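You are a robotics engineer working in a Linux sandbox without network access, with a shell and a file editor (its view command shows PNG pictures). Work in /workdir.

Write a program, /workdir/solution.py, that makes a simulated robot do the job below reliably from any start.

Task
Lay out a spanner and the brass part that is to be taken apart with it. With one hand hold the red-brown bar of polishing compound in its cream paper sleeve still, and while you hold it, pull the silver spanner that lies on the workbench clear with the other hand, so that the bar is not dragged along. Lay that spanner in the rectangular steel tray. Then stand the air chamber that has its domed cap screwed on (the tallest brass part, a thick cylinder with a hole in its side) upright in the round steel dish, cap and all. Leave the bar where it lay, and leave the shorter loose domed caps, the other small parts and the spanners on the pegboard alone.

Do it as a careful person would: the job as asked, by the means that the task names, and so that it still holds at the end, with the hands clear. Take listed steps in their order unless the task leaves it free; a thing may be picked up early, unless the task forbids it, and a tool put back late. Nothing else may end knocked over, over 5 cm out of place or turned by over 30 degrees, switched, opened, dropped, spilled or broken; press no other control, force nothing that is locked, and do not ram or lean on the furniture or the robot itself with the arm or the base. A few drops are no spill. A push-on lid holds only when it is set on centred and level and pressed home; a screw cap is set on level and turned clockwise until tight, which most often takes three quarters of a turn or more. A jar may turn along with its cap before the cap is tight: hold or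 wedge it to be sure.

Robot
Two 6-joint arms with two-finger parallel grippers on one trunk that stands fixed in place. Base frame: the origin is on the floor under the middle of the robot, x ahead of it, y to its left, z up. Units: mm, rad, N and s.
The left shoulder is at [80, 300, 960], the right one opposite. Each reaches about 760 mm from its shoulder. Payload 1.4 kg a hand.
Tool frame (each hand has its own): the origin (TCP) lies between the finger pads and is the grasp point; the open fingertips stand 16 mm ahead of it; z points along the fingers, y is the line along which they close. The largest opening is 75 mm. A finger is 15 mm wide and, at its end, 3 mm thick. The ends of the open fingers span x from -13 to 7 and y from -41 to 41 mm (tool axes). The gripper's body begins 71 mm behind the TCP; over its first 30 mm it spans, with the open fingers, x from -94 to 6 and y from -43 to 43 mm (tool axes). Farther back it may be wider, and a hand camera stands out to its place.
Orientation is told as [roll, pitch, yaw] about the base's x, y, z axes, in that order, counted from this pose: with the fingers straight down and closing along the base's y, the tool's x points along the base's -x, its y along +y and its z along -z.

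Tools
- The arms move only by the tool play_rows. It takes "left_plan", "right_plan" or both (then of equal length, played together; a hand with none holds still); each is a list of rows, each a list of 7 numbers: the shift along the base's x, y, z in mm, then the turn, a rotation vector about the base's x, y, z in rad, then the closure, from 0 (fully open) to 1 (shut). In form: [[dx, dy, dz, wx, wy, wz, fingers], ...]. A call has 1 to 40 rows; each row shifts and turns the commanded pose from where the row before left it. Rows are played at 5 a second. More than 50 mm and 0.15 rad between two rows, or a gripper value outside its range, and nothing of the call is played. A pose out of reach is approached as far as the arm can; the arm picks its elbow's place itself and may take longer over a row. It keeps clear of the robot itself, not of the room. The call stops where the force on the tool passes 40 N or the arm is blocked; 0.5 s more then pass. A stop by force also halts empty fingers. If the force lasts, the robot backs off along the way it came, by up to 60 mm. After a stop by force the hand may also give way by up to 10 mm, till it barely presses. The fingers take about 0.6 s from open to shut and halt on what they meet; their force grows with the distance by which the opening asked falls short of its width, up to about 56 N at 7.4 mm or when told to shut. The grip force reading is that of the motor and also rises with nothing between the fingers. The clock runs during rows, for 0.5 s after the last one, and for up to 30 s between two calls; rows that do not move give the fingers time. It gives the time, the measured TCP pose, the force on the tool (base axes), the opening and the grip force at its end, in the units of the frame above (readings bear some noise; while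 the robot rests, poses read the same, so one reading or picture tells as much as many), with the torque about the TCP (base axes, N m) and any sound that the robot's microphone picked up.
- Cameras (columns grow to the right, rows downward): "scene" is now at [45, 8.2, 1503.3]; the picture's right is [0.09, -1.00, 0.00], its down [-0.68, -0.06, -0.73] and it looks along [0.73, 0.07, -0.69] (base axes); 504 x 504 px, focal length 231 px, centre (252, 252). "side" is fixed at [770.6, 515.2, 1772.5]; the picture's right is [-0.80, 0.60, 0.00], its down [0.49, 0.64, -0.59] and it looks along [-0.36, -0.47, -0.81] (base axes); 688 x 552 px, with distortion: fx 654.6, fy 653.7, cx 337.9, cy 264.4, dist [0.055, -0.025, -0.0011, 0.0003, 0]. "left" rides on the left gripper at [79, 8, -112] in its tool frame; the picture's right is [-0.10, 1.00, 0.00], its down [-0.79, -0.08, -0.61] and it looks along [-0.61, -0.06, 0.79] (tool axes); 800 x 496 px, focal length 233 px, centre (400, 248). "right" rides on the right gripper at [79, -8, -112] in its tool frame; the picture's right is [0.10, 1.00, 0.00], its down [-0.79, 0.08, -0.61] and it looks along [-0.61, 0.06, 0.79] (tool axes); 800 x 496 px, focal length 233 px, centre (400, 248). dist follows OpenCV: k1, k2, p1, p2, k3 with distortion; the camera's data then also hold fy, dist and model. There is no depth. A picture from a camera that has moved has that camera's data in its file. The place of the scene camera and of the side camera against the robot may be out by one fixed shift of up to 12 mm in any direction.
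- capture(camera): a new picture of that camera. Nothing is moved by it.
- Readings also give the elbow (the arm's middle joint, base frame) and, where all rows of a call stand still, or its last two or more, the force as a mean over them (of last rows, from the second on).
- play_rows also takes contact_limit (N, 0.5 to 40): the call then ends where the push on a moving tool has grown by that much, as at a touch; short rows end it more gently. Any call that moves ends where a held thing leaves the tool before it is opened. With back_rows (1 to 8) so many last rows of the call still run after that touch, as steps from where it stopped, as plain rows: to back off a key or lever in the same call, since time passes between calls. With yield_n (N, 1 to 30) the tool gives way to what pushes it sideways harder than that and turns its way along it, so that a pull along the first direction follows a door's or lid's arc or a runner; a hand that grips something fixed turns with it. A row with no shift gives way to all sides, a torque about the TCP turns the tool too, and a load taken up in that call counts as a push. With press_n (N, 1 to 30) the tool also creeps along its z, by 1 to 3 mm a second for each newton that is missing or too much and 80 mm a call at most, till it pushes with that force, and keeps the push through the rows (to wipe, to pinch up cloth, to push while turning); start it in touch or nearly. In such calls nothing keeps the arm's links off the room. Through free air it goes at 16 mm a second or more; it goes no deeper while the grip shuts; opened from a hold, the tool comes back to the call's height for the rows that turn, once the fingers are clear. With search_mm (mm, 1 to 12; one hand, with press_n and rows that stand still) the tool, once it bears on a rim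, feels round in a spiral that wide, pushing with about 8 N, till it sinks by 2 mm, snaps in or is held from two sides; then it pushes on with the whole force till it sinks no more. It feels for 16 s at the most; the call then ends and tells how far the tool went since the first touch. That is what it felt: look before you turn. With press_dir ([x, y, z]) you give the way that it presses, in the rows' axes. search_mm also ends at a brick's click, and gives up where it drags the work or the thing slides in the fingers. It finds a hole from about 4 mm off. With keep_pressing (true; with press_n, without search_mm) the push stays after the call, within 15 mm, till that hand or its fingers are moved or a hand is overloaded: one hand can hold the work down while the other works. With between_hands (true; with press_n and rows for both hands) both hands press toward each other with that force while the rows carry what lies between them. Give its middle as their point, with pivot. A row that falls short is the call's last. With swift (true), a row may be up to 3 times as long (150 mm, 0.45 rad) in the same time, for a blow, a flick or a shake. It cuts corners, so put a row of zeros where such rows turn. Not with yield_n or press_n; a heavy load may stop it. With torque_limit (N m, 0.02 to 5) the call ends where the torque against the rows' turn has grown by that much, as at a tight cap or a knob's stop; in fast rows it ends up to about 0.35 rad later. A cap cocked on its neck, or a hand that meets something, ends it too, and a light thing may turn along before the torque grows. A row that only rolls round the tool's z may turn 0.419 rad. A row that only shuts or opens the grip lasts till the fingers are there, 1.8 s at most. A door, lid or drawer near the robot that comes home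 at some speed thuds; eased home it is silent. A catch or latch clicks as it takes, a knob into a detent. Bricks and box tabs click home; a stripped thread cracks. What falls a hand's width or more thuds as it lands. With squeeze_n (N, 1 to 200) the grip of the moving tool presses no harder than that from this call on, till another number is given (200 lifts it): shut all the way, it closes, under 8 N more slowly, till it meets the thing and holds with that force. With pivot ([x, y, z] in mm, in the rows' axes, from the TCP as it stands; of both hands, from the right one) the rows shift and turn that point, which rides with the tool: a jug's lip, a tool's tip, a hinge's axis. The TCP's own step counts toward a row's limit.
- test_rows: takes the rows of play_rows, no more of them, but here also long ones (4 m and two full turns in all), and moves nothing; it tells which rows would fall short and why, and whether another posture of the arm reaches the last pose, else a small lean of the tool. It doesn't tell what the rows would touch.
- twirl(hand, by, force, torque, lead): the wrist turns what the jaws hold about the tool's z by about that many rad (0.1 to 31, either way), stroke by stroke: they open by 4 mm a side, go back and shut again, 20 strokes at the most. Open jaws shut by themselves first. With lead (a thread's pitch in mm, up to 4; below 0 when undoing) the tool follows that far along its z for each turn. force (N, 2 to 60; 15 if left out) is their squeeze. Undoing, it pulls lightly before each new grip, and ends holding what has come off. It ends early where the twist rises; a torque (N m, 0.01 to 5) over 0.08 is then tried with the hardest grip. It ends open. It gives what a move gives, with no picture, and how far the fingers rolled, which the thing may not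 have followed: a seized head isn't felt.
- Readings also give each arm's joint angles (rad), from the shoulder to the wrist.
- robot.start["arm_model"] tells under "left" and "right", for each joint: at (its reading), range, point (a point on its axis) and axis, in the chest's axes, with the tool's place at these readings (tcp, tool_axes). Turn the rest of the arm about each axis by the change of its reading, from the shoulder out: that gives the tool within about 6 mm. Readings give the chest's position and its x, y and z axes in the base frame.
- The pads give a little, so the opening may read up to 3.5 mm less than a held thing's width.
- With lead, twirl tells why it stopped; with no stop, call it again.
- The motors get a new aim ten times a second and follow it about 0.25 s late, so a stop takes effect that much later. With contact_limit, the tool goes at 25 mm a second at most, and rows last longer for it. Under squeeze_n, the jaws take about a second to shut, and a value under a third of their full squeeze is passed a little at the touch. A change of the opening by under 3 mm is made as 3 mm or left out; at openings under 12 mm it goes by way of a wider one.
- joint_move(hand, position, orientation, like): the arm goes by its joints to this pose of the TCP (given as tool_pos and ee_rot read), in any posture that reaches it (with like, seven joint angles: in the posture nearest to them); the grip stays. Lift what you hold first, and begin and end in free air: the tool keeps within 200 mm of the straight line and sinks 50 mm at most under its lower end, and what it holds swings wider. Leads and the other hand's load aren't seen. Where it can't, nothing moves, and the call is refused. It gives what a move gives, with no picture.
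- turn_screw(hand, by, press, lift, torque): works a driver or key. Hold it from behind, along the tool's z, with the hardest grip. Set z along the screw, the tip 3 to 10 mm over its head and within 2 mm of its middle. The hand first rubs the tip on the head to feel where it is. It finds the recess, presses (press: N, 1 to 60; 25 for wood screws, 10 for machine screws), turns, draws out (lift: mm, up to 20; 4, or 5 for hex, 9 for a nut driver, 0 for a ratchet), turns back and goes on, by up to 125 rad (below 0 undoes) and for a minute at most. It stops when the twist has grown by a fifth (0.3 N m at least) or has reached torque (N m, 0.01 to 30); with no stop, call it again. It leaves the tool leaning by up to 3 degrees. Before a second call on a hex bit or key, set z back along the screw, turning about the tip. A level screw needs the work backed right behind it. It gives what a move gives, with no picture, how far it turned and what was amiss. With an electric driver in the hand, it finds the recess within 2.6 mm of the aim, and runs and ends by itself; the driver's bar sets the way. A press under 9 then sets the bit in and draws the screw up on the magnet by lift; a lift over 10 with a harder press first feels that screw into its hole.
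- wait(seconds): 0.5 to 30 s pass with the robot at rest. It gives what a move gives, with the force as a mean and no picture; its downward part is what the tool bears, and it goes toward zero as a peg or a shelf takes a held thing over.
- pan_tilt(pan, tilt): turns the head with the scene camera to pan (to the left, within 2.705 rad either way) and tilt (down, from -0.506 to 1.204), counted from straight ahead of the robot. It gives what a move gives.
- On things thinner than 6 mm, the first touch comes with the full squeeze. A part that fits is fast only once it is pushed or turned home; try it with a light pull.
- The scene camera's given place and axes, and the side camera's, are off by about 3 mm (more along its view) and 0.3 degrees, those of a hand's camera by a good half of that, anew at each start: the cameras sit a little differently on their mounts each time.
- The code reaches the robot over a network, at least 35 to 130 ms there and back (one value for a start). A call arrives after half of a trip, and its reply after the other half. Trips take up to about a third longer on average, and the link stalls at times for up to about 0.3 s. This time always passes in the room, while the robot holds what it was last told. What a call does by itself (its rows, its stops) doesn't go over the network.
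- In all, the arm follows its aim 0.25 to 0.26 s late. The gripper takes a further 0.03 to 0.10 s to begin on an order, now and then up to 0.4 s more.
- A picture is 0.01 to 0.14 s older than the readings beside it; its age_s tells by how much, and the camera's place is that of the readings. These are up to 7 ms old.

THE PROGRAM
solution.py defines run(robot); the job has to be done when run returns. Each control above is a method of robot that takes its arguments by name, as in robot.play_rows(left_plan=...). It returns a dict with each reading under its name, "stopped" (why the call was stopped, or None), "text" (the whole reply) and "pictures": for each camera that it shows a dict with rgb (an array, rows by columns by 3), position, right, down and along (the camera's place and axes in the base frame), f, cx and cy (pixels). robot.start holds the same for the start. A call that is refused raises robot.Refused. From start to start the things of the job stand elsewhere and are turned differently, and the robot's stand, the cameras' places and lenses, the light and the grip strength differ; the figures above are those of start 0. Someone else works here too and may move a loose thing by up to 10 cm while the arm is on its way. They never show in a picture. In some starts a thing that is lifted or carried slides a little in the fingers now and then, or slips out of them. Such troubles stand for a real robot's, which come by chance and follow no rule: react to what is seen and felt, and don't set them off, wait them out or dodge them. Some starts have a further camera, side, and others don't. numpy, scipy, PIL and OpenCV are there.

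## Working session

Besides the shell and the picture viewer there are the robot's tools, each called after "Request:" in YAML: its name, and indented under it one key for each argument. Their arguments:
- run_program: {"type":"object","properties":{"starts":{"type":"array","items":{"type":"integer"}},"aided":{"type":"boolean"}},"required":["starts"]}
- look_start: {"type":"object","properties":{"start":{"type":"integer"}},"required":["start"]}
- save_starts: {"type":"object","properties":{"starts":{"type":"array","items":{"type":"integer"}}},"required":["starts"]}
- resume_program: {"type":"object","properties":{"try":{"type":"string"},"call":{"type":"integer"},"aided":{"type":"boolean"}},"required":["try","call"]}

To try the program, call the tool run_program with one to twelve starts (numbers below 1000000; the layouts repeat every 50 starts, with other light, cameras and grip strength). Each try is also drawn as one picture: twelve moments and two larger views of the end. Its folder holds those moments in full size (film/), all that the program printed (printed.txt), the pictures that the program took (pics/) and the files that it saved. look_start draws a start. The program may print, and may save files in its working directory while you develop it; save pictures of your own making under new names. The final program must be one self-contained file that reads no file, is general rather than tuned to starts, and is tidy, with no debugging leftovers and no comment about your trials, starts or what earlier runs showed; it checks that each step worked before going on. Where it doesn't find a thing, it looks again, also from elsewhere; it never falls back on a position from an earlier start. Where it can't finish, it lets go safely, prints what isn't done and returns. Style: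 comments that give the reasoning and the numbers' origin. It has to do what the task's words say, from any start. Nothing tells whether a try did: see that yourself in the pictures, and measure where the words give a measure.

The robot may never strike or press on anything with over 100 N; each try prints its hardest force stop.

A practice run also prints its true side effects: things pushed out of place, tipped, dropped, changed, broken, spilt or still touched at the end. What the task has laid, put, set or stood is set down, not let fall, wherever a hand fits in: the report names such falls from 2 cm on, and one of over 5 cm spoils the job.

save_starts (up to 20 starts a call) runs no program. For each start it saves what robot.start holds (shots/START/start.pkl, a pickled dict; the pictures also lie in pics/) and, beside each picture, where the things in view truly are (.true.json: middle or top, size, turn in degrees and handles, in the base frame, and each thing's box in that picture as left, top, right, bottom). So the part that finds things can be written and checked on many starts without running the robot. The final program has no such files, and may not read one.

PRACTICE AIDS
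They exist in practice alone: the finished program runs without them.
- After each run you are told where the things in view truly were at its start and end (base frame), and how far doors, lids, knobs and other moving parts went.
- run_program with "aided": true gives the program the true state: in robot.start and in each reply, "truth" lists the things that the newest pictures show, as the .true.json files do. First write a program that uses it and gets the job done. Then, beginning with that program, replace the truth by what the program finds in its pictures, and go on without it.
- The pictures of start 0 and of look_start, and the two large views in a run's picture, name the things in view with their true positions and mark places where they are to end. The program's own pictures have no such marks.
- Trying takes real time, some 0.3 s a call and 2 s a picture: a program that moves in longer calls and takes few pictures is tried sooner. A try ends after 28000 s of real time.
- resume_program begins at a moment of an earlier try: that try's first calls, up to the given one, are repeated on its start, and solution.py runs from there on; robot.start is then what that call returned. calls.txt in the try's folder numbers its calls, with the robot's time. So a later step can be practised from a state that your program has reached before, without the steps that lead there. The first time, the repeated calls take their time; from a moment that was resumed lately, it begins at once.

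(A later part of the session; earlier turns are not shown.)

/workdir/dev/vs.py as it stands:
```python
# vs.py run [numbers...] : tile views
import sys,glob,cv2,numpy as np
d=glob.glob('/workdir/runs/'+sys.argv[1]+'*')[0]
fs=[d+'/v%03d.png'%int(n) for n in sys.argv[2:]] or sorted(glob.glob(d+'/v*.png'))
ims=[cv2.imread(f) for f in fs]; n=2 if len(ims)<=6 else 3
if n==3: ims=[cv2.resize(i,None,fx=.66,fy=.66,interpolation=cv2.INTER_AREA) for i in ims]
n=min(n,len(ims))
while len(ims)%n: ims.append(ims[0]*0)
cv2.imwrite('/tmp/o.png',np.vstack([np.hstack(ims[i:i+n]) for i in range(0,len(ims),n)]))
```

Request:
run_program:
  starts: [13,23,51,54,56,109]
  aided: true

```text
start 13: the program ran to its end; ended at 86 s after 51 calls; force stops 0; side effects: none; picture: runs/018_start13/film.png
truly, at the start (base frame, mm): bar of polishing compound middle [537.0, 67.0, 893.0], turned 4.0 degrees; 13 mm spanner middle [611.0, -91.0, 884.0], turned 28.0 degrees; parts tray top [607.0, -264.0, 884.0], turned 123.0 degrees; air chamber middle [650.0, 190.0, 901.0], turned -90.0 degrees; dish top [524.0, 279.0, 894.0], turned 95.0 degrees; steel parts tray middle [607.0, -264.0, 891.0], turned 123.0 degrees; steel parts dish middle [524.0, 279.0, 901.0], turned 95.0 degrees; domed cap middle [650.0, 190.0, 942.0], turned -90.0 degrees; tin of wax middle [730.0, -470.0, 891.0], turned -90.0 degrees; lid of the wax tin middle [730.0, -470.0, 900.0], turned -90.0 degrees; vent button middle [770.0, -335.0, 912.0], slid to -0.0 (shut 0.0, open 4.0); sealing pad middle [790.0, -280.0, 983.0], slid to -0.0 (shut 0.0, open 13.0); hand pump middle [780.0, -380.0, 1003.0], slid to -0.0 (shut 0.0, open 40.0); clamp ram middle [790.0, -280.0, 1050.0], slid to 0.0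 (shut 0.0, open 32.0); threaded pipe nipple middle [738.0, 248.0, 886.0], turned -77.0 degrees; threaded pipe nipple middle [743.0, 236.0, 886.0], turned -77.0 degrees
truly, at the end (base frame, mm): bar of polishing compound middle [537.0, 67.0, 893.0], turned 4.0 degrees; 13 mm spanner middle [611.0, -91.0, 884.0], turned 28.0 degrees; parts tray top [607.0, -264.0, 884.0], turned 123.0 degrees; air chamber middle [528.0, 280.0, 915.0], turned 4.0 degrees; dish top [524.0, 279.0, 894.0], turned 95.0 degrees; domed cap middle [528.0, 280.0, 956.0], turned 4.0 degrees; steel parts dish middle [524.0, 279.0, 901.0], turned 95.0 degrees; steel parts tray middle [607.0, -264.0, 891.0], turned 123.0 degrees; clamp ram middle [790.0, -280.0, 1050.0], slid to 0.0 (shut 0.0, open 32.0); hand pump middle [780.0, -380.0, 1003.0], slid to -0.0 (shut 0.0, open 40.0); threaded pipe nipple middle [738.0, 248.0, 886.0], turned -77.0 degrees; sealing pad middle [790.0, -280.0, 983.0], slid to -0.0 (shut 0.0, open 13.0); clamp lever middle [810.0, -258.0, 1090.0], turned to 0.0 degrees (shut 0.0, open 90.0); threaded pipe nipple middle [743.0, 236.0, 886.0], turned -77.0 degrees; vent button middle [770.0, -335.0, 912.0], slid to -0.0 (shut 0.0, open 4.0); threaded pipe nipple middle [749.0, 224.0, 886.0], turned -77.0 degrees
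truly, parts that move: vent button slides from 0 (shut) to 4 (open) mm: -0 at the start, -0 to -0 on the way, -0 at the end; sealing pad slides from 0 (shut) to 13 (open) mm: -0 at the start, -0 to -0 on the way, -0 at the end; hand pump slides from 0 (shut) to 40 (open) mm: -0 at the start, -0 to -0 on the way, -0 at the end; clamp ram slides from 0 (shut) to 32 (open) mm: 0 at the start, 0 to 0 on the way, 0 at the end; parts scale tare button slides from 0 (shut) to 2 (open) mm: -0 at the start, -0 to -0 on the way, -0 at the end; clamp lever turns from 0 (shut) to 90 (open) degrees: 0 at the start, 0 to 0 on the way, 0 at the end
Done: the spanner lies in the tray and the chamber stands in the dish.

start 23: the program ran to its end; ended at 82 s after 52 calls; force stops 0; side effects: none; picture: runs/018_start23/film.png
truly, at the start (base frame, mm): bar of polishing compound middle [464.0, 34.0, 893.0], turned 62.0 degrees; 13 mm spanner middle [562.0, -127.0, 884.0], turned 121.0 degrees; parts tray top [543.0, -319.0, 884.0], turned -22.0 degrees; air chamber middle [600.0, 140.0, 901.0], turned -90.0 degrees; dish top [501.0, 303.0, 894.0], turned -8.0 degrees; steel parts dish middle [501.0, 303.0, 901.0], turned -8.0 degrees; steel parts tray middle [543.0, -319.0, 891.0], turned -22.0 degrees; domed cap middle [600.0, 140.0, 942.0], turned -90.0 degrees; threaded pipe nipple middle [688.0, 198.0, 886.0], turned -77.0 degrees; threaded pipe nipple middle [693.0, 186.0, 886.0], turned -77.0 degrees; threaded pipe nipple middle [699.0, 174.0, 886.0], turned -77.0 degrees; threaded pipe nipple middle [702.0, 160.0, 886.0], turned -81.0 degrees; vent button middle [720.0, -385.0, 912.0], slid to -0.0 (shut 0.0, open 4.0); threaded pipe nipple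 middle [703.0, 147.0, 886.0], turned -81.0 degrees; threaded pipe nipple middle [729.0, 214.0, 886.0], turned -73.0 degrees; tin of wax middle [680.0, -520.0, 891.0], turned -90.0 degrees
truly, at the end (base frame, mm): bar of polishing compound middle [464.0, 34.0, 893.0], turned 62.0 degrees; 13 mm spanner middle [562.0, -127.0, 884.0], turned 121.0 degrees; parts tray top [543.0, -319.0, 884.0], turned -22.0 degrees; air chamber middle [506.0, 300.0, 915.0], turned -135.0 degrees; dish top [501.0, 303.0, 894.0], turned -8.0 degrees; domed cap middle [506.0, 300.0, 956.0], turned -135.0 degrees; steel parts dish middle [501.0, 303.0, 901.0], turned -8.0 degrees; steel parts tray middle [543.0, -319.0, 891.0], turned -22.0 degrees; clamp ram middle [740.0, -330.0, 1050.0], slid to 0.0 (shut 0.0, open 32.0); clamp lever middle [760.0, -308.0, 1090.0], turned to 0.0 degrees (shut 0.0, open 90.0); sealing pad middle [740.0, -330.0, 983.0], slid to -0.0 (shut 0.0, open 13.0); hand pump middle [730.0, -430.0, 1003.0], slid to -0.0 (shut 0.0, open 40.0); threaded pipe nipple middle [688.0, 198.0, 886.0], turned -77.0 degrees; threaded pipe nipple middle [693.0, 186.0, 886.0], turned -77.0 degrees; vent button middle [720.0, -385.0, 912.0], slid to -0.0 (shut 0.0, open 4.0); threaded pipe nipple middle [699.0, 174.0, 886.0], turned -77.0 degrees
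truly, parts that move: vent button slides from 0 (shut) to 4 (open) mm: -0 at the start, -0 to -0 on the way, -0 at the end; parts scale tare button slides from 0 (shut) to 2 (open) mm: -0 at the start, -0 to -0 on the way, -0 at the end; sealing pad slides from 0 (shut) to 13 (open) mm: -0 at the start, -0 to -0 on the way, -0 at the end; clamp ram slides from 0 (shut) to 32 (open) mm: 0 at the start, 0 to 0 on the way, 0 at the end; hand pump slides from 0 (shut) to 40 (open) mm: -0 at the start, -0 to -0 on the way, -0 at the end; clamp lever turns from 0 (shut) to 90 (open) degrees: 0 at the start, 0 to 0 on the way, 0 at the end
Done: the spanner lies in the tray and the chamber stands in the dish.

start 51: the program ran to its end; ended at 476 s after 127 calls; force stops 0; side effects: chamber tipped; picture: runs/018_start51/film.png
truly, at the start (base frame, mm): bar of polishing compound middle [508.0, 139.0, 893.0], turned 168.0 degrees; 13 mm spanner middle [387.0, -8.0, 884.0], turned 86.0 degrees; parts tray top [526.0, -232.0, 884.0], turned 85.0 degrees; air chamber middle [550.0, 240.0, 901.0], turned -90.0 degrees; dish top [439.0, 421.0, 894.0], turned -98.0 degrees; steel parts dish middle [439.0, 421.0, 901.0], turned -98.0 degrees; steel parts tray middle [526.0, -232.0, 891.0], turned 85.0 degrees; domed cap middle [550.0, 240.0, 942.0], turned -90.0 degrees; threaded pipe nipple middle [638.0, 298.0, 886.0], turned -77.0 degrees; threaded pipe nipple middle [643.0, 286.0, 886.0], turned -77.0 degrees; threaded pipe nipple middle [649.0, 274.0, 886.0], turned -77.0 degrees; threaded pipe nipple middle [652.0, 260.0, 886.0], turned -81.0 degrees; tin of wax middle [630.0, -420.0, 891.0], turned -90.0 degrees; lid of the wax tin middle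 [630.0, -420.0, 900.0], turned -90.0 degrees; threaded pipe nipple middle [653.0, 247.0, 886.0], turned -81.0 degrees; threaded pipe nipple middle [659.0, 235.0, 886.0], turned -79.0 degrees
truly, at the end (base frame, mm): bar of polishing compound middle [508.0, 139.0, 893.0], turned 168.0 degrees; 13 mm spanner middle [387.0, -8.0, 884.0], turned 86.0 degrees; parts tray top [526.0, -232.0, 884.0], turned 85.0 degrees; air chamber middle [453.0, 381.0, 918.0], turned -8.0 degrees; dish top [439.0, 421.0, 894.0], turned -98.0 degrees; domed cap middle [457.0, 347.0, 941.0], turned -8.0 degrees; steel parts tray middle [526.0, -232.0, 891.0], turned 85.0 degrees; steel parts dish middle [439.0, 421.0, 901.0], turned -98.0 degrees; hand pump middle [680.0, -330.0, 1003.0], slid to -0.0 (shut 0.0, open 40.0); clamp ram middle [690.0, -230.0, 1050.0], slid to 0.0 (shut 0.0, open 32.0); sealing pad middle [690.0, -230.0, 983.0], slid to -0.0 (shut 0.0, open 13.0); clamp lever middle [710.0, -208.0, 1090.0], turned to 0.0 degrees (shut 0.0, open 90.0); lid of the wax tin middle [630.0, -420.0, 900.0], turned -90.0 degrees; vent button middle [670.0, -285.0, 912.0], slid to -0.0 (shut 0.0, open 4.0); threaded pipe nipple middle [638.0, 298.0, 886.0], turned -77.0 degrees; threaded pipe nipple middle [643.0, 286.0, 886.0], turned -77.0 degrees
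truly, parts that move: vent button slides from 0 (shut) to 4 (open) mm: -0 at the start, -0 to -0 on the way, -0 at the end; hand pump slides from 0 (shut) to 40 (open) mm: -0 at the start, -0 to -0 on the way, -0 at the end; sealing pad slides from 0 (shut) to 13 (open) mm: -0 at the start, -0 to -0 on the way, -0 at the end; clamp ram slides from 0 (shut) to 32 (open) mm: 0 at the start, 0 to 0 on the way, 0 at the end; clamp lever turns from 0 (shut) to 90 (open) degrees: 0 at the start, 0 to 0 on the way, 0 at the end; bristles of the tube brush slides from 0 (shut) to 3 (open) mm: -0 at the start, -0 to -0 on the way, -0 at the end
Trying again: the chamber has slipped out.
Trying again: there is no grip that would bring the chamber to the dish.
Trying again: there is no grip that would bring the chamber to the dish.
Trying again: the chamber has moved.
Trying again: the chamber has moved.
Trying again: the chamber has moved.
Trying again: the chamber has moved.
Trying again: the chamber has moved.
Trying again: the chamber has moved.
Trying again: the chamber has moved.
Trying again: the chamber has moved.
Trying again: the chamber has moved.
Not done, as the chamber has moved: the spanner is not in the tray and the chamber is not in the dish.

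start 54: the program ran to its end; ended at 76 s after 48 calls; force stops 0; side effects: none; picture: runs/018_start54/film.png
truly, at the start (base frame, mm): bar of polishing compound middle [515.0, 117.0, 893.0], turned 11.0 degrees; 13 mm spanner middle [399.0, -21.0, 884.0], turned -84.0 degrees; parts tray top [506.0, -273.0, 884.0], turned 89.0 degrees; air chamber middle [500.0, 240.0, 901.0], turned -90.0 degrees; dish top [421.0, 482.0, 894.0], turned -127.0 degrees; domed cap middle [500.0, 240.0, 942.0], turned -90.0 degrees; steel parts dish middle [421.0, 482.0, 901.0], turned -127.0 degrees; threaded pipe nipple middle [588.0, 298.0, 886.0], turned -77.0 degrees; threaded pipe nipple middle [593.0, 286.0, 886.0], turned -77.0 degrees; threaded pipe nipple middle [599.0, 274.0, 886.0], turned -77.0 degrees; brass tube brush middle [460.0, -689.0, 887.0], turned -98.0 degrees; threaded pipe nipple middle [602.0, 260.0, 886.0], turned -81.0 degrees; threaded pipe nipple middle [603.0, 247.0, 886.0], turned -81.0 degrees; threaded pipe nipple middle [609.0, 235.0, 886.0], turned -79.0 degrees; threaded pipe nipple middle [610.0, 222.0, 886.0], turned -80.0 degrees; threaded pipe nipple middle [612.0, 209.0, 886.0], turned -79.0 degrees
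truly, at the end (base frame, mm): bar of polishing compound middle [515.0, 117.0, 893.0], turned 11.0 degrees; 13 mm spanner middle [399.0, -21.0, 884.0], turned -84.0 degrees; parts tray top [506.0, -273.0, 884.0], turned 89.0 degrees; air chamber middle [423.0, 486.0, 915.0], turned -15.0 degrees; dish top [421.0, 482.0, 894.0], turned -127.0 degrees; hand pump middle [630.0, -330.0, 1003.0], slid to -0.0 (shut 0.0, open 40.0); steel parts tray middle [506.0, -273.0, 891.0], turned 89.0 degrees; clamp ram middle [640.0, -230.0, 1050.0], slid to 0.0 (shut 0.0, open 32.0); domed cap middle [423.0, 486.0, 956.0], turned -15.0 degrees; clamp lever middle [660.0, -208.0, 1090.0], turned to 0.0 degrees (shut 0.0, open 90.0); sealing pad middle [640.0, -230.0, 983.0], slid to -0.0 (shut 0.0, open 13.0); threaded pipe nipple middle [588.0, 298.0, 886.0], turned -77.0 degrees; threaded pipe nipple middle [593.0, 286.0, 886.0], turned -77.0 degrees; threaded pipe nipple middle [599.0, 274.0, 886.0], turned -77.0 degrees; vent button middle [620.0, -285.0, 912.0], slid to -0.0 (shut 0.0, open 4.0); threaded pipe nipple middle [602.0, 260.0, 886.0], turned -81.0 degrees
truly, parts that move: bristles of the tube brush slides from 0 (shut) to 3 (open) mm: -0 at the start, -0 to -0 on the way, -0 at the end; hand pump slides from 0 (shut) to 40 (open) mm: -0 at the start, -0 to -0 on the way, -0 at the end; vent button slides from 0 (shut) to 4 (open) mm: -0 at the start, -0 to -0 on the way, -0 at the end; clamp ram slides from 0 (shut) to 32 (open) mm: 0 at the start, 0 to 0 on the way, 0 at the end; clamp lever turns from 0 (shut) to 90 (open) degrees: 0 at the start, 0 to 0 on the way, 0 at the end; sealing pad slides from 0 (shut) to 13 (open) mm: -0 at the start, -0 to -0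 on the way, -0 at the end
Done: the spanner lies in the tray and the chamber stands in the dish.

start 56: the program ran to its end; ended at 77 s after 47 calls; force stops 0; side effects: none; picture: runs/018_start56/film.png
truly, at the start (base frame, mm): bar of polishing compound middle [536.0, 119.0, 893.0], turned -167.0 degrees; 13 mm spanner middle [600.0, -175.0, 884.0], turned 172.0 degrees; parts tray top [452.0, -328.0, 884.0], turned -95.0 degrees; air chamber middle [600.0, 190.0, 901.0], turned -90.0 degrees; dish top [473.0, 355.0, 894.0], turned -123.0 degrees; steel parts tray middle [452.0, -328.0, 891.0], turned -95.0 degrees; steel parts dish middle [473.0, 355.0, 901.0], turned -123.0 degrees; domed cap middle [600.0, 190.0, 942.0], turned -90.0 degrees; threaded pipe nipple middle [688.0, 248.0, 886.0], turned -77.0 degrees; threaded pipe nipple middle [693.0, 236.0, 886.0], turned -77.0 degrees; threaded pipe nipple middle [699.0, 224.0, 886.0], turned -77.0 degrees; threaded pipe nipple middle [702.0, 210.0, 886.0], turned -81.0 degrees; tin of wax middle [680.0, -470.0, 891.0], turned -90.0 degrees; threaded pipe nipple middle [703.0, 197.0, 886.0], turned -81.0 degrees; lid of the wax tin middle [680.0, -470.0, 900.0], turned -90.0 degrees; vent button middle [720.0, -335.0, 912.0], slid to -0.0 (shut 0.0, open 4.0)
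truly, at the end (base frame, mm): bar of polishing compound middle [536.0, 119.0, 893.0], turned -167.0 degrees; 13 mm spanner middle [600.0, -175.0, 884.0], turned 172.0 degrees; parts tray top [452.0, -328.0, 884.0], turned -95.0 degrees; air chamber middle [481.0, 352.0, 915.0], turned -171.0 degrees; dish top [473.0, 355.0, 894.0], turned -123.0 degrees; domed cap middle [481.0, 352.0, 956.0], turned -171.0 degrees; steel parts tray middle [452.0, -328.0, 891.0], turned -95.0 degrees; steel parts dish middle [473.0, 355.0, 901.0], turned -123.0 degrees; clamp ram middle [740.0, -280.0, 1050.0], slid to 0.0 (shut 0.0, open 32.0); hand pump middle [730.0, -380.0, 1003.0], slid to -0.0 (shut 0.0, open 40.0); sealing pad middle [740.0, -280.0, 983.0], slid to -0.0 (shut 0.0, open 13.0); clamp lever middle [760.0, -258.0, 1090.0], turned to 0.0 degrees (shut 0.0, open 90.0); threaded pipe nipple middle [688.0, 248.0, 886.0], turned -77.0 degrees; threaded pipe nipple middle [693.0, 236.0, 886.0], turned -77.0 degrees; vent button middle [720.0, -335.0, 912.0], slid to -0.0 (shut 0.0, open 4.0); threaded pipe nipple middle [699.0, 224.0, 886.0], turned -77.0 degrees
truly, parts that move: vent button slides from 0 (shut) to 4 (open) mm: -0 at the start, -0 to -0 on the way, -0 at the end; sealing pad slides from 0 (shut) to 13 (open) mm: -0 at the start, -0 to -0 on the way, -0 at the end; hand pump slides from 0 (shut) to 40 (open) mm: -0 at the start, -0 to -0 on the way, -0 at the end; clamp ram slides from 0 (shut) to 32 (open) mm: 0 at the start, 0 to 0 on the way, 0 at the end; clamp lever turns from 0 (shut) to 90 (open) degrees: 0 at the start, 0 to 0 on the way, 0 at the end
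Done: the spanner lies in the tray and the chamber stands in the dish.

start 109: the program ran to its end; ended at 79 s after 48 calls; force stops 0; side effects: none; picture: runs/018_start109/film.png
truly, at the start (base frame, mm): bar of polishing compound middle [564.0, -40.0, 893.0], turned 42.0 degrees; 13 mm spanner middle [509.0, -173.0, 884.0], turned -158.0 degrees; parts tray top [438.0, -449.0, 884.0], turned 121.0 degrees; air chamber middle [550.0, 90.0, 901.0], turned -90.0 degrees; dish top [477.0, 336.0, 894.0], turned 11.0 degrees; steel parts dish middle [477.0, 336.0, 901.0], turned 11.0 degrees; steel parts tray middle [438.0, -449.0, 891.0], turned 121.0 degrees; domed cap middle [550.0, 90.0, 942.0], turned -90.0 degrees; threaded pipe nipple middle [638.0, 148.0, 886.0], turned -77.0 degrees; threaded pipe nipple middle [643.0, 136.0, 886.0], turned -77.0 degrees; threaded pipe nipple middle [649.0, 124.0, 886.0], turned -77.0 degrees; vent button middle [670.0, -435.0, 912.0], slid to -0.0 (shut 0.0, open 4.0); threaded pipe nipple middle [652.0, 110.0, 886.0], turned -81.0 degrees; threaded pipe nipple middle [679.0, 164.0, 886.0], turned -73.0 degrees; threaded pipe nipple middle [653.0, 97.0, 886.0], turned -81.0 degrees; sealing pad middle [690.0, -380.0, 983.0], slid to -0.0 (shut 0.0, open 13.0)
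truly, at the end (base frame, mm): bar of polishing compound middle [564.0, -40.0, 893.0], turned 42.0 degrees; 13 mm spanner middle [509.0, -173.0, 884.0], turned -158.0 degrees; parts tray top [438.0, -449.0, 884.0], turned 121.0 degrees; air chamber middle [476.0, 337.0, 915.0], turned -31.0 degrees; dish top [477.0, 336.0, 894.0], turned 11.0 degrees; domed cap middle [476.0, 337.0, 956.0], turned -31.0 degrees; steel parts dish middle [477.0, 336.0, 901.0], turned 11.0 degrees; steel parts tray middle [438.0, -449.0, 891.0], turned 121.0 degrees; clamp ram middle [690.0, -380.0, 1050.0], slid to 0.0 (shut 0.0, open 32.0); clamp lever middle [710.0, -358.0, 1090.0], turned to 0.0 degrees (shut 0.0, open 90.0); sealing pad middle [690.0, -380.0, 983.0], slid to -0.0 (shut 0.0, open 13.0); threaded pipe nipple middle [638.0, 148.0, 886.0], turned -77.0 degrees; hand pump middle [680.0, -480.0, 1003.0], slid to -0.0 (shut 0.0, open 40.0); threaded pipe nipple middle [643.0, 136.0, 886.0], turned -77.0 degrees; vent button middle [670.0, -435.0, 912.0], slid to -0.0 (shut 0.0, open 4.0); threaded pipe nipple middle [649.0, 124.0, 886.0], turned -77.0 degrees
truly, parts that move: vent button slides from 0 (shut) to 4 (open) mm: -0 at the start, -0 to -0 on the way, -0 at the end; sealing pad slides from 0 (shut) to 13 (open) mm: -0 at the start, -0 to -0 on the way, -0 at the end; clamp ram slides from 0 (shut) to 32 (open) mm: 0 at the start, 0 to 0 on the way, 0 at the end; hand pump slides from 0 (shut) to 40 (open) mm: -0 at the start, -0 to -0 on the way, -0 at the end; clamp lever turns from 0 (shut) to 90 (open) degrees: 0 at the start, 0 to 0 on the way, 0 at the end
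Done: the spanner lies in the tray and the chamber stands in the dish.
```

```bash
cd /workdir; sed -n 12,125p runs/018_start51/log.txt | cut -c1-200; ls runs/018_start51/v*; tail -qn1 runs/017*/log.txt runs/018*/log.txt
```

```text
  view #10 r m0.76 [-3.7 -0.3 -4.1] [0.5 2.7 0.7]
  found bar [509.9 144.2 880. ] y168 t0 edge 0.66 score 0.66 true [508. 139. 893.] y168 t0
  found spanner [386.8  -3.9 880. ] y85 t0 edge 0.61 score 0.51 true [387.  -8. 884.] y86 t1
  found tray [ 523.6 -227.6  880. ] y84 t0 edge 0.57 score 0.56 true [ 526. -232.  891.] y85 t0
  found dish [440.6 431.9 880. ] y0 t0 edge 0.55 score 0.51 true [439. 421. 901.] y-98 t0
  found chamber [551.9 246.6 880. ] y0 t0 edge 0.39 score 0.32 true [550. 240. 901.] y-90 t0
  46s find []
  46s travel left [ 430.  300. 1100.]
   #11 l n1 d[  8.5 -14.3   3.3] -> [ 439.2  287.8 1102.5] F[ 0.2  1.  -1.2] op75.0 g0  
  51s travel right [ 430. -300. 1100.]
  view #13 l m0.79 [-4.4 12.1 -5.5] [-3.8  3.7  2.3]
  view #14 r m0.75 [-3.5 -0.3 -4.2] [0.5 2.7 0.7]
  found bar [509.9 144.2 880. ] y167 t0 edge 0.67 score 0.67 true [508. 139. 893.] y168 t0
  found spanner [386.8  -4.1 880. ] y85 t0 edge 0.62 score 0.54 true [387.  -8. 884.] y86 t1
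  found tray [ 523.6 -227.8  880. ] y84 t0 edge 0.57 score 0.56 true [ 526. -232.  891.] y85 t0
  found dish [442. 428. 880.] y0 t0 edge 0.42 score 0.37 true [439. 421. 901.] y-98 t0
  found chamber [552.3 246.6 880. ] y0 t0 edge 0.39 score 0.32 true [550. 240. 901.] y-90 t0
  74s take left chamber 12
  grip u5 z28 yaw-0 tilt0 pitch30
   #15 l n6 d[0. 0. 0.] {'squeeze_n': 200}-> [ 439.2  288.3 1102.7] F[2.2 0.2 1.8] op60.0 g0  
  79s travel left [525.5 246.6 994.9]
   #16 l n5 d[  90.8  -53.8 -102.3] -> [ 529.9  236.2 1008.4] F[ 4.7 -0.3  3.8] op60.0 g0  
  view #17 l m0.82 [-1.7 14.  -7.1] [-3.6  3.6  2. ]
  look chamber [551.9 246.8 880. ] y0 t0 edge 0.48 col 0.65 free 1.00 true [550. 240. 901.] y-90 t0
   #18 l n4 d[  0.7  -3.4 -20.5] -> [530.4 232.8 987.9] F[-1.7  0.4 -0.1] op60.0 g0  
   #19 l n4 d[  5.4  -0.  -19.3] -> [536.1 232.  969.9] F[-0.2 -0.5  2.4] op60.0 g0  
   #20 l n4 d[  4.6   0.8 -19.5] -> [541.  231.7 949.6] F[-3.5  1.   2.1] op60.0 g0  
   #21 l n3 d[  2.9   1.1 -11.3] -> [543.5 231.8 939.2] F[-0.1 -1.2  2.5] op60.0 g0  
  descended to +25.0 (until 24), off line 1.0
  view #22 l m0.78 [-1.  12.8 -7.2] [-3.6  3.6  2. ]
  look chamber [551.8 246.4 880. ] y0 t0 edge 0.53 col 0.40 free 1.00 true [550. 240. 901.] y-90 t0
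   #23 l n3 d[  2.6   1.8 -12.1] -> [546.3 233.3 926.9] F[ 3.4 -1.3  2.2] op60.0 g0  
   #24 l n2 d[ 1.4  0.3 -5.9] -> [548.8 233.8 921.2] F[ 0.6 -0.2  3. ] op60.0 g0  
   #25 l n2 d[ 0.2 -0.2 -5.1] -> [549.5 233.9 916.5] F[ 0.1 -1.5  1.5] op60.0 g0  
  descended to +1.2 (until 0), off line 0.6
   #26 l n14 d[0. 0. 0.] {'squeeze_n': 25}-> [549.1 234.5 914.9] F[-1.8  0.6  0.4] op29.8 g24  
  gripped 29.8
   #27 l n6 d[ 0.   0.  55.1] -> [544.8 234.6 952.6] F[-1.8  1.4 -3.7] op29.8 g24  
   #28 l n3 d[ 4.3 -0.1 17.4] -> [548.2 234.5 964.7] F[ 0.1  0.7 -3.4] op29.8 g24  
 103s put left
  view #29 l m0.80 [-1.8 12.2 -8.1] [-3.6  3.7  2. ] load chamber [546.7 244.1 931.8] y-166 t2 sc 0.50 slip [ 1.  -2.7 -3.9] -3 true [548. 238. 950.] y-90 t1
 106s travel left [439.5 429.1 978.8]
   #30 l n14 d[-106.9  182.4   22.2] -> [ 446.7  415.2 1006.6] F[ 1.  -0.6  1.1] op0.0 g39 stopped in row 14 (left hand): the held thing left the tool; the commanded pose is now the measured one {'sto
!! Trying again: the chamber has slipped out.
 115s recover chamber the chamber has slip
 115s release_bar 
 115s find ['chamber', 'dish']
 115s travel left [ 430.  300. 1100.]
   #31 l n11 d[ -14.9 -127.4  101.5] -> [ 433.4  288.8 1103.3] F[ 1.7  0.6 -0.3] op0.0 g38  
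 119s travel right [ 430. -300. 1100.]
  view #33 l m0.81 [-4.4 12.6 -5.7] [-3.7  3.7  2.4]
  view #34 r m0.77 [-3.6 -0.1 -4.3] [0.5 2.7 0.7]
  found bar [510.  144.1 880. ] y168 t0 edge 0.67 score 0.66 true [508. 139. 893.] y168 t0
  found spanner [386.8  -4.  880. ] y86 t0 edge 0.62 score 0.54 true [387.  -8. 884.] y86 t1
  found tray [ 523.8 -227.9  880. ] y84 t0 edge 0.58 score 0.57 true [ 526. -232.  891.] y85 t0
  found dish [442.9 429.2 880. ] y0 t0 edge 0.30 score 0.29 true [439. 421. 901.] y-98 t0
  found chamber [716.2 110.3 895. ] y89 t90 edge 0.25 score 0.18 true [453. 381. 918.] y-8 t56
!! Trying again: there is no grip that would bring the chamber to the dish.
 162s recover chamber there is no grip tha
 162s release_bar 
 162s find ['chamber', 'dish']
 162s travel left [ 430.  300. 1100.]
 162s travel right [ 430. -300. 1100.]
  view #36 l m0.81 [-4.4 12.5 -5.6] [-3.7  3.7  2.4]
  view #37 r m0.77 [-3.5  0.1 -4.3] [0.5 2.7 0.7]
  found bar [510.2 144.1 880. ] y168 t0 edge 0.67 score 0.67 true [508. 139. 893.] y168 t0
  found spanner [386.8  -4.  880. ] y86 t0 edge 0.62 score 0.54 true [387.  -8. 884.] y86 t1
  found tray [ 523.8 -227.6  880. ] y84 t0 edge 0.57 score 0.57 true [ 526. -232.  891.] y85 t0
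  found dish [443.  429.2 880. ] y0 t0 edge 0.30 score 0.29 true [439. 421. 901.] y-98 t0
  found chamber [716.  110.6 895. ] y89 t90 edge 0.25 score 0.18 true [453. 381. 918.] y-8 t56
!! Trying again: there is no grip that would bring the chamber to the dish.
 214s recover chamber there is no grip tha
 214s release_bar 
 214s find ['chamber', 'dish']
 214s travel left [ 430.  300. 1100.]
 214s travel right [ 430. -300. 1100.]
  view #39 l m0.80 [-4.4 12.4 -5.6] [-3.7  3.7  2.4]
  view #40 r m0.77 [-3.5  0.  -4.3] [0.5 2.7 0.7]
  found bar [510.2 144.  880. ] y168 t0 edge 0.67 score 0.67 true [508. 139. 893.] y168 t0
  found spanner [386.8  -4.  880. ] y86 t0 edge 0.62 score 0.54 true [387.  -8. 884.] y86 t1
  found tray [ 523.6 -227.6  880. ] y84 t0 edge 0.57 score 0.57 true [ 526. -232.  891.] y85 t0
  found dish [443.1 429.2 880. ] y0 t0 edge 0.31 score 0.30 true [439. 421. 901.] y-98 t0
  found chamber [714.6 108.  895. ] y87 t90 edge 0.25 score 0.18 true [453. 381. 918.] y-8 t56
 248s take left chamber 918
  grip u3 z26 yaw-45 tilt0 pitch90
   #41 l n10 d[0. 0. 0.] {'squeeze_n': 200}-> [ 432.8  288.6 1104.5] F[ 0.5  0.7 -1.8] op37.9 g0  
 265s travel left [646.5 137.1 964.3]
   #42 l n13 d[ 218.1 -163.9 -134.6] -> [649.3 126.1 981.8] F[-3.9 -0.2  1.9] op37.9 g0  
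  view #43 l m0.71 [  3.2  13.5 -13.3] [-3.9  3.5  0.8]
  look chamber [851.  136.1 895. ] y-166 t90 edge 0.46 col 0.55 free 1.00 true [453. 381. 918.] y-8 t56
!! Trying again: the chamber has moved.
 271s recover chamber the chamber has move
   #44 l n4 d[0. 0. 0.] {'squeeze_n': 200}-> [649.3 125.9 981.9] F[-1.6  0.   0.9] op37.9 g0  
   #45 l n9 d[-64.5   4.9  62.6] -> [ 589.9  128.  1033.7] F[ 5.6 -0.5  0.9] op37.9 g0  
   #46 l n3 d[-5.1  2.8 10.8] -> [ 583.6  130.9 1042.9] F[ 4.6 -1.7 -0.4] op37.9 g0  
 279s release_bar 
 279s find ['chamber', 'dish']
 279s travel left [ 430.  300. 1100.]
   #47 l n13 d[-156.8  155.6   70.4] -> [ 425.8  286.9 1113.7] F[ 0.6 -1.8 -0.7] op37.9 g0  
 283s travel right [ 430. -300. 1100.]
  view #49 l m0.80 [-4.8 10.3 -5.5] [-3.7  3.7  2.1]
  view #50 r m0.77 [-3.6  0.2 -4.3] [0.5 2.7 0.7]
  found bar [510.2 144.  880. ] y168 t0 edge 0.67 score 0.67 true [508. 139. 893.] y168 t0
  found spanner [386.6  -4.1 880. ] y86 t0 edge 0.62 score 0.53 true [387.  -8. 884.] y86 t1
  found tray [ 523.8 -227.9  880. ] y84 t0 edge 0.58 score 0.57 true [ 526. -232.  891.] y85 t0
  found dish [443.4 429.4 880. ] y0 t0 edge 0.32 score 0.31 true [439. 421. 901.] y-98 t0
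  found chamber [726.8 194.7 895. ] y-101 t90 edge 0.22 score 0.17 true [453. 381. 918.] y-8 t56
 323s take left chamber 558
  grip u3 z26 yaw45 tilt0 pitch90
   #51 l n4 d[0. 0. 0.] {'squeeze_n': 200}-> [ 425.8  286.8 1113.7] F[ 1.7 -0.6  1.1] op37.9 g0  
 348s travel left [653.8 182.3 964.3]
   #52 l n15 d[ 232.7 -114.8 -143.9] -> [655.2 175.2 982.6] F[-4.6  2.   1.4] op37.9 g0  
  view #53 l m0.69 [  5.8  19.9 -12.4] [-3.7  4.1  0.4]
  look chamber [838.6  86.9 895. ] y139 t90 edge 0.45 col 0.36 free 1.00 true [453. 381. 918.] y-8 t56
runs/018_start51/v009.png
runs/018_start51/v010.png
runs/018_start51/v013.png
runs/018_start51/v014.png
runs/018_start51/v017.png
runs/018_start51/v022.png
runs/018_start51/v029.png
runs/018_start51/v033.png
runs/018_start51/v034.png
runs/018_start51/v036.png
runs/018_start51/v037.png
runs/018_start51/v039.png
runs/018_start51/v040.png
runs/018_start51/v043.png
runs/018_start51/v049.png
runs/018_start51/v050.png
runs/018_start51/v053.png
runs/018_start51/v059.png
runs/018_start51/v060.png
runs/018_start51/v063.png
runs/018_start51/v069.png
runs/018_start51/v070.png
runs/018_start51/v073.png
runs/018_start51/v079.png
runs/018_start51/v080.png
runs/018_start51/v083.png
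runs/018_start51/v089.png
runs/018_start51/v090.png
runs/018_start51/v093.png
runs/018_start51/v099.png
runs/018_start51/v100.png
runs/018_start51/v103.png
runs/018_start51/v109.png
runs/018_start51/v110.png
runs/018_start51/v113.png
runs/018_start51/v119.png
runs/018_start51/v120.png
runs/018_start51/v123.png
runs/018_start51/views.pkl
done 218s 329MB gaps {}
done 1464s 2087MB gaps {'tray': (-2, 70)}
done 233s 331MB gaps {}
done 67s 373MB gaps {}
done 299s 339MB gaps {}
done 231s 331MB gaps {}
done 155s 373MB gaps {}
done 151s 329MB gaps {}
done 162s 325MB gaps {}
done 969s 494MB gaps {'clutter': (8, 114)}
done 146s 309MB gaps {}
done 153s 315MB gaps {}
```

```bash
cd /workdir/dev; python vs.py 018_start51 29 33; ls ../runs/018_start51/film | head -20
```

```text
00_0s.png
01_16s.png
02_38s.png
03_56s.png
04_99s.png
05_130s.png
06_173s.png
07_217s.png
08_260s.png
09_333s.png
10_419s.png
11_476s.png
```

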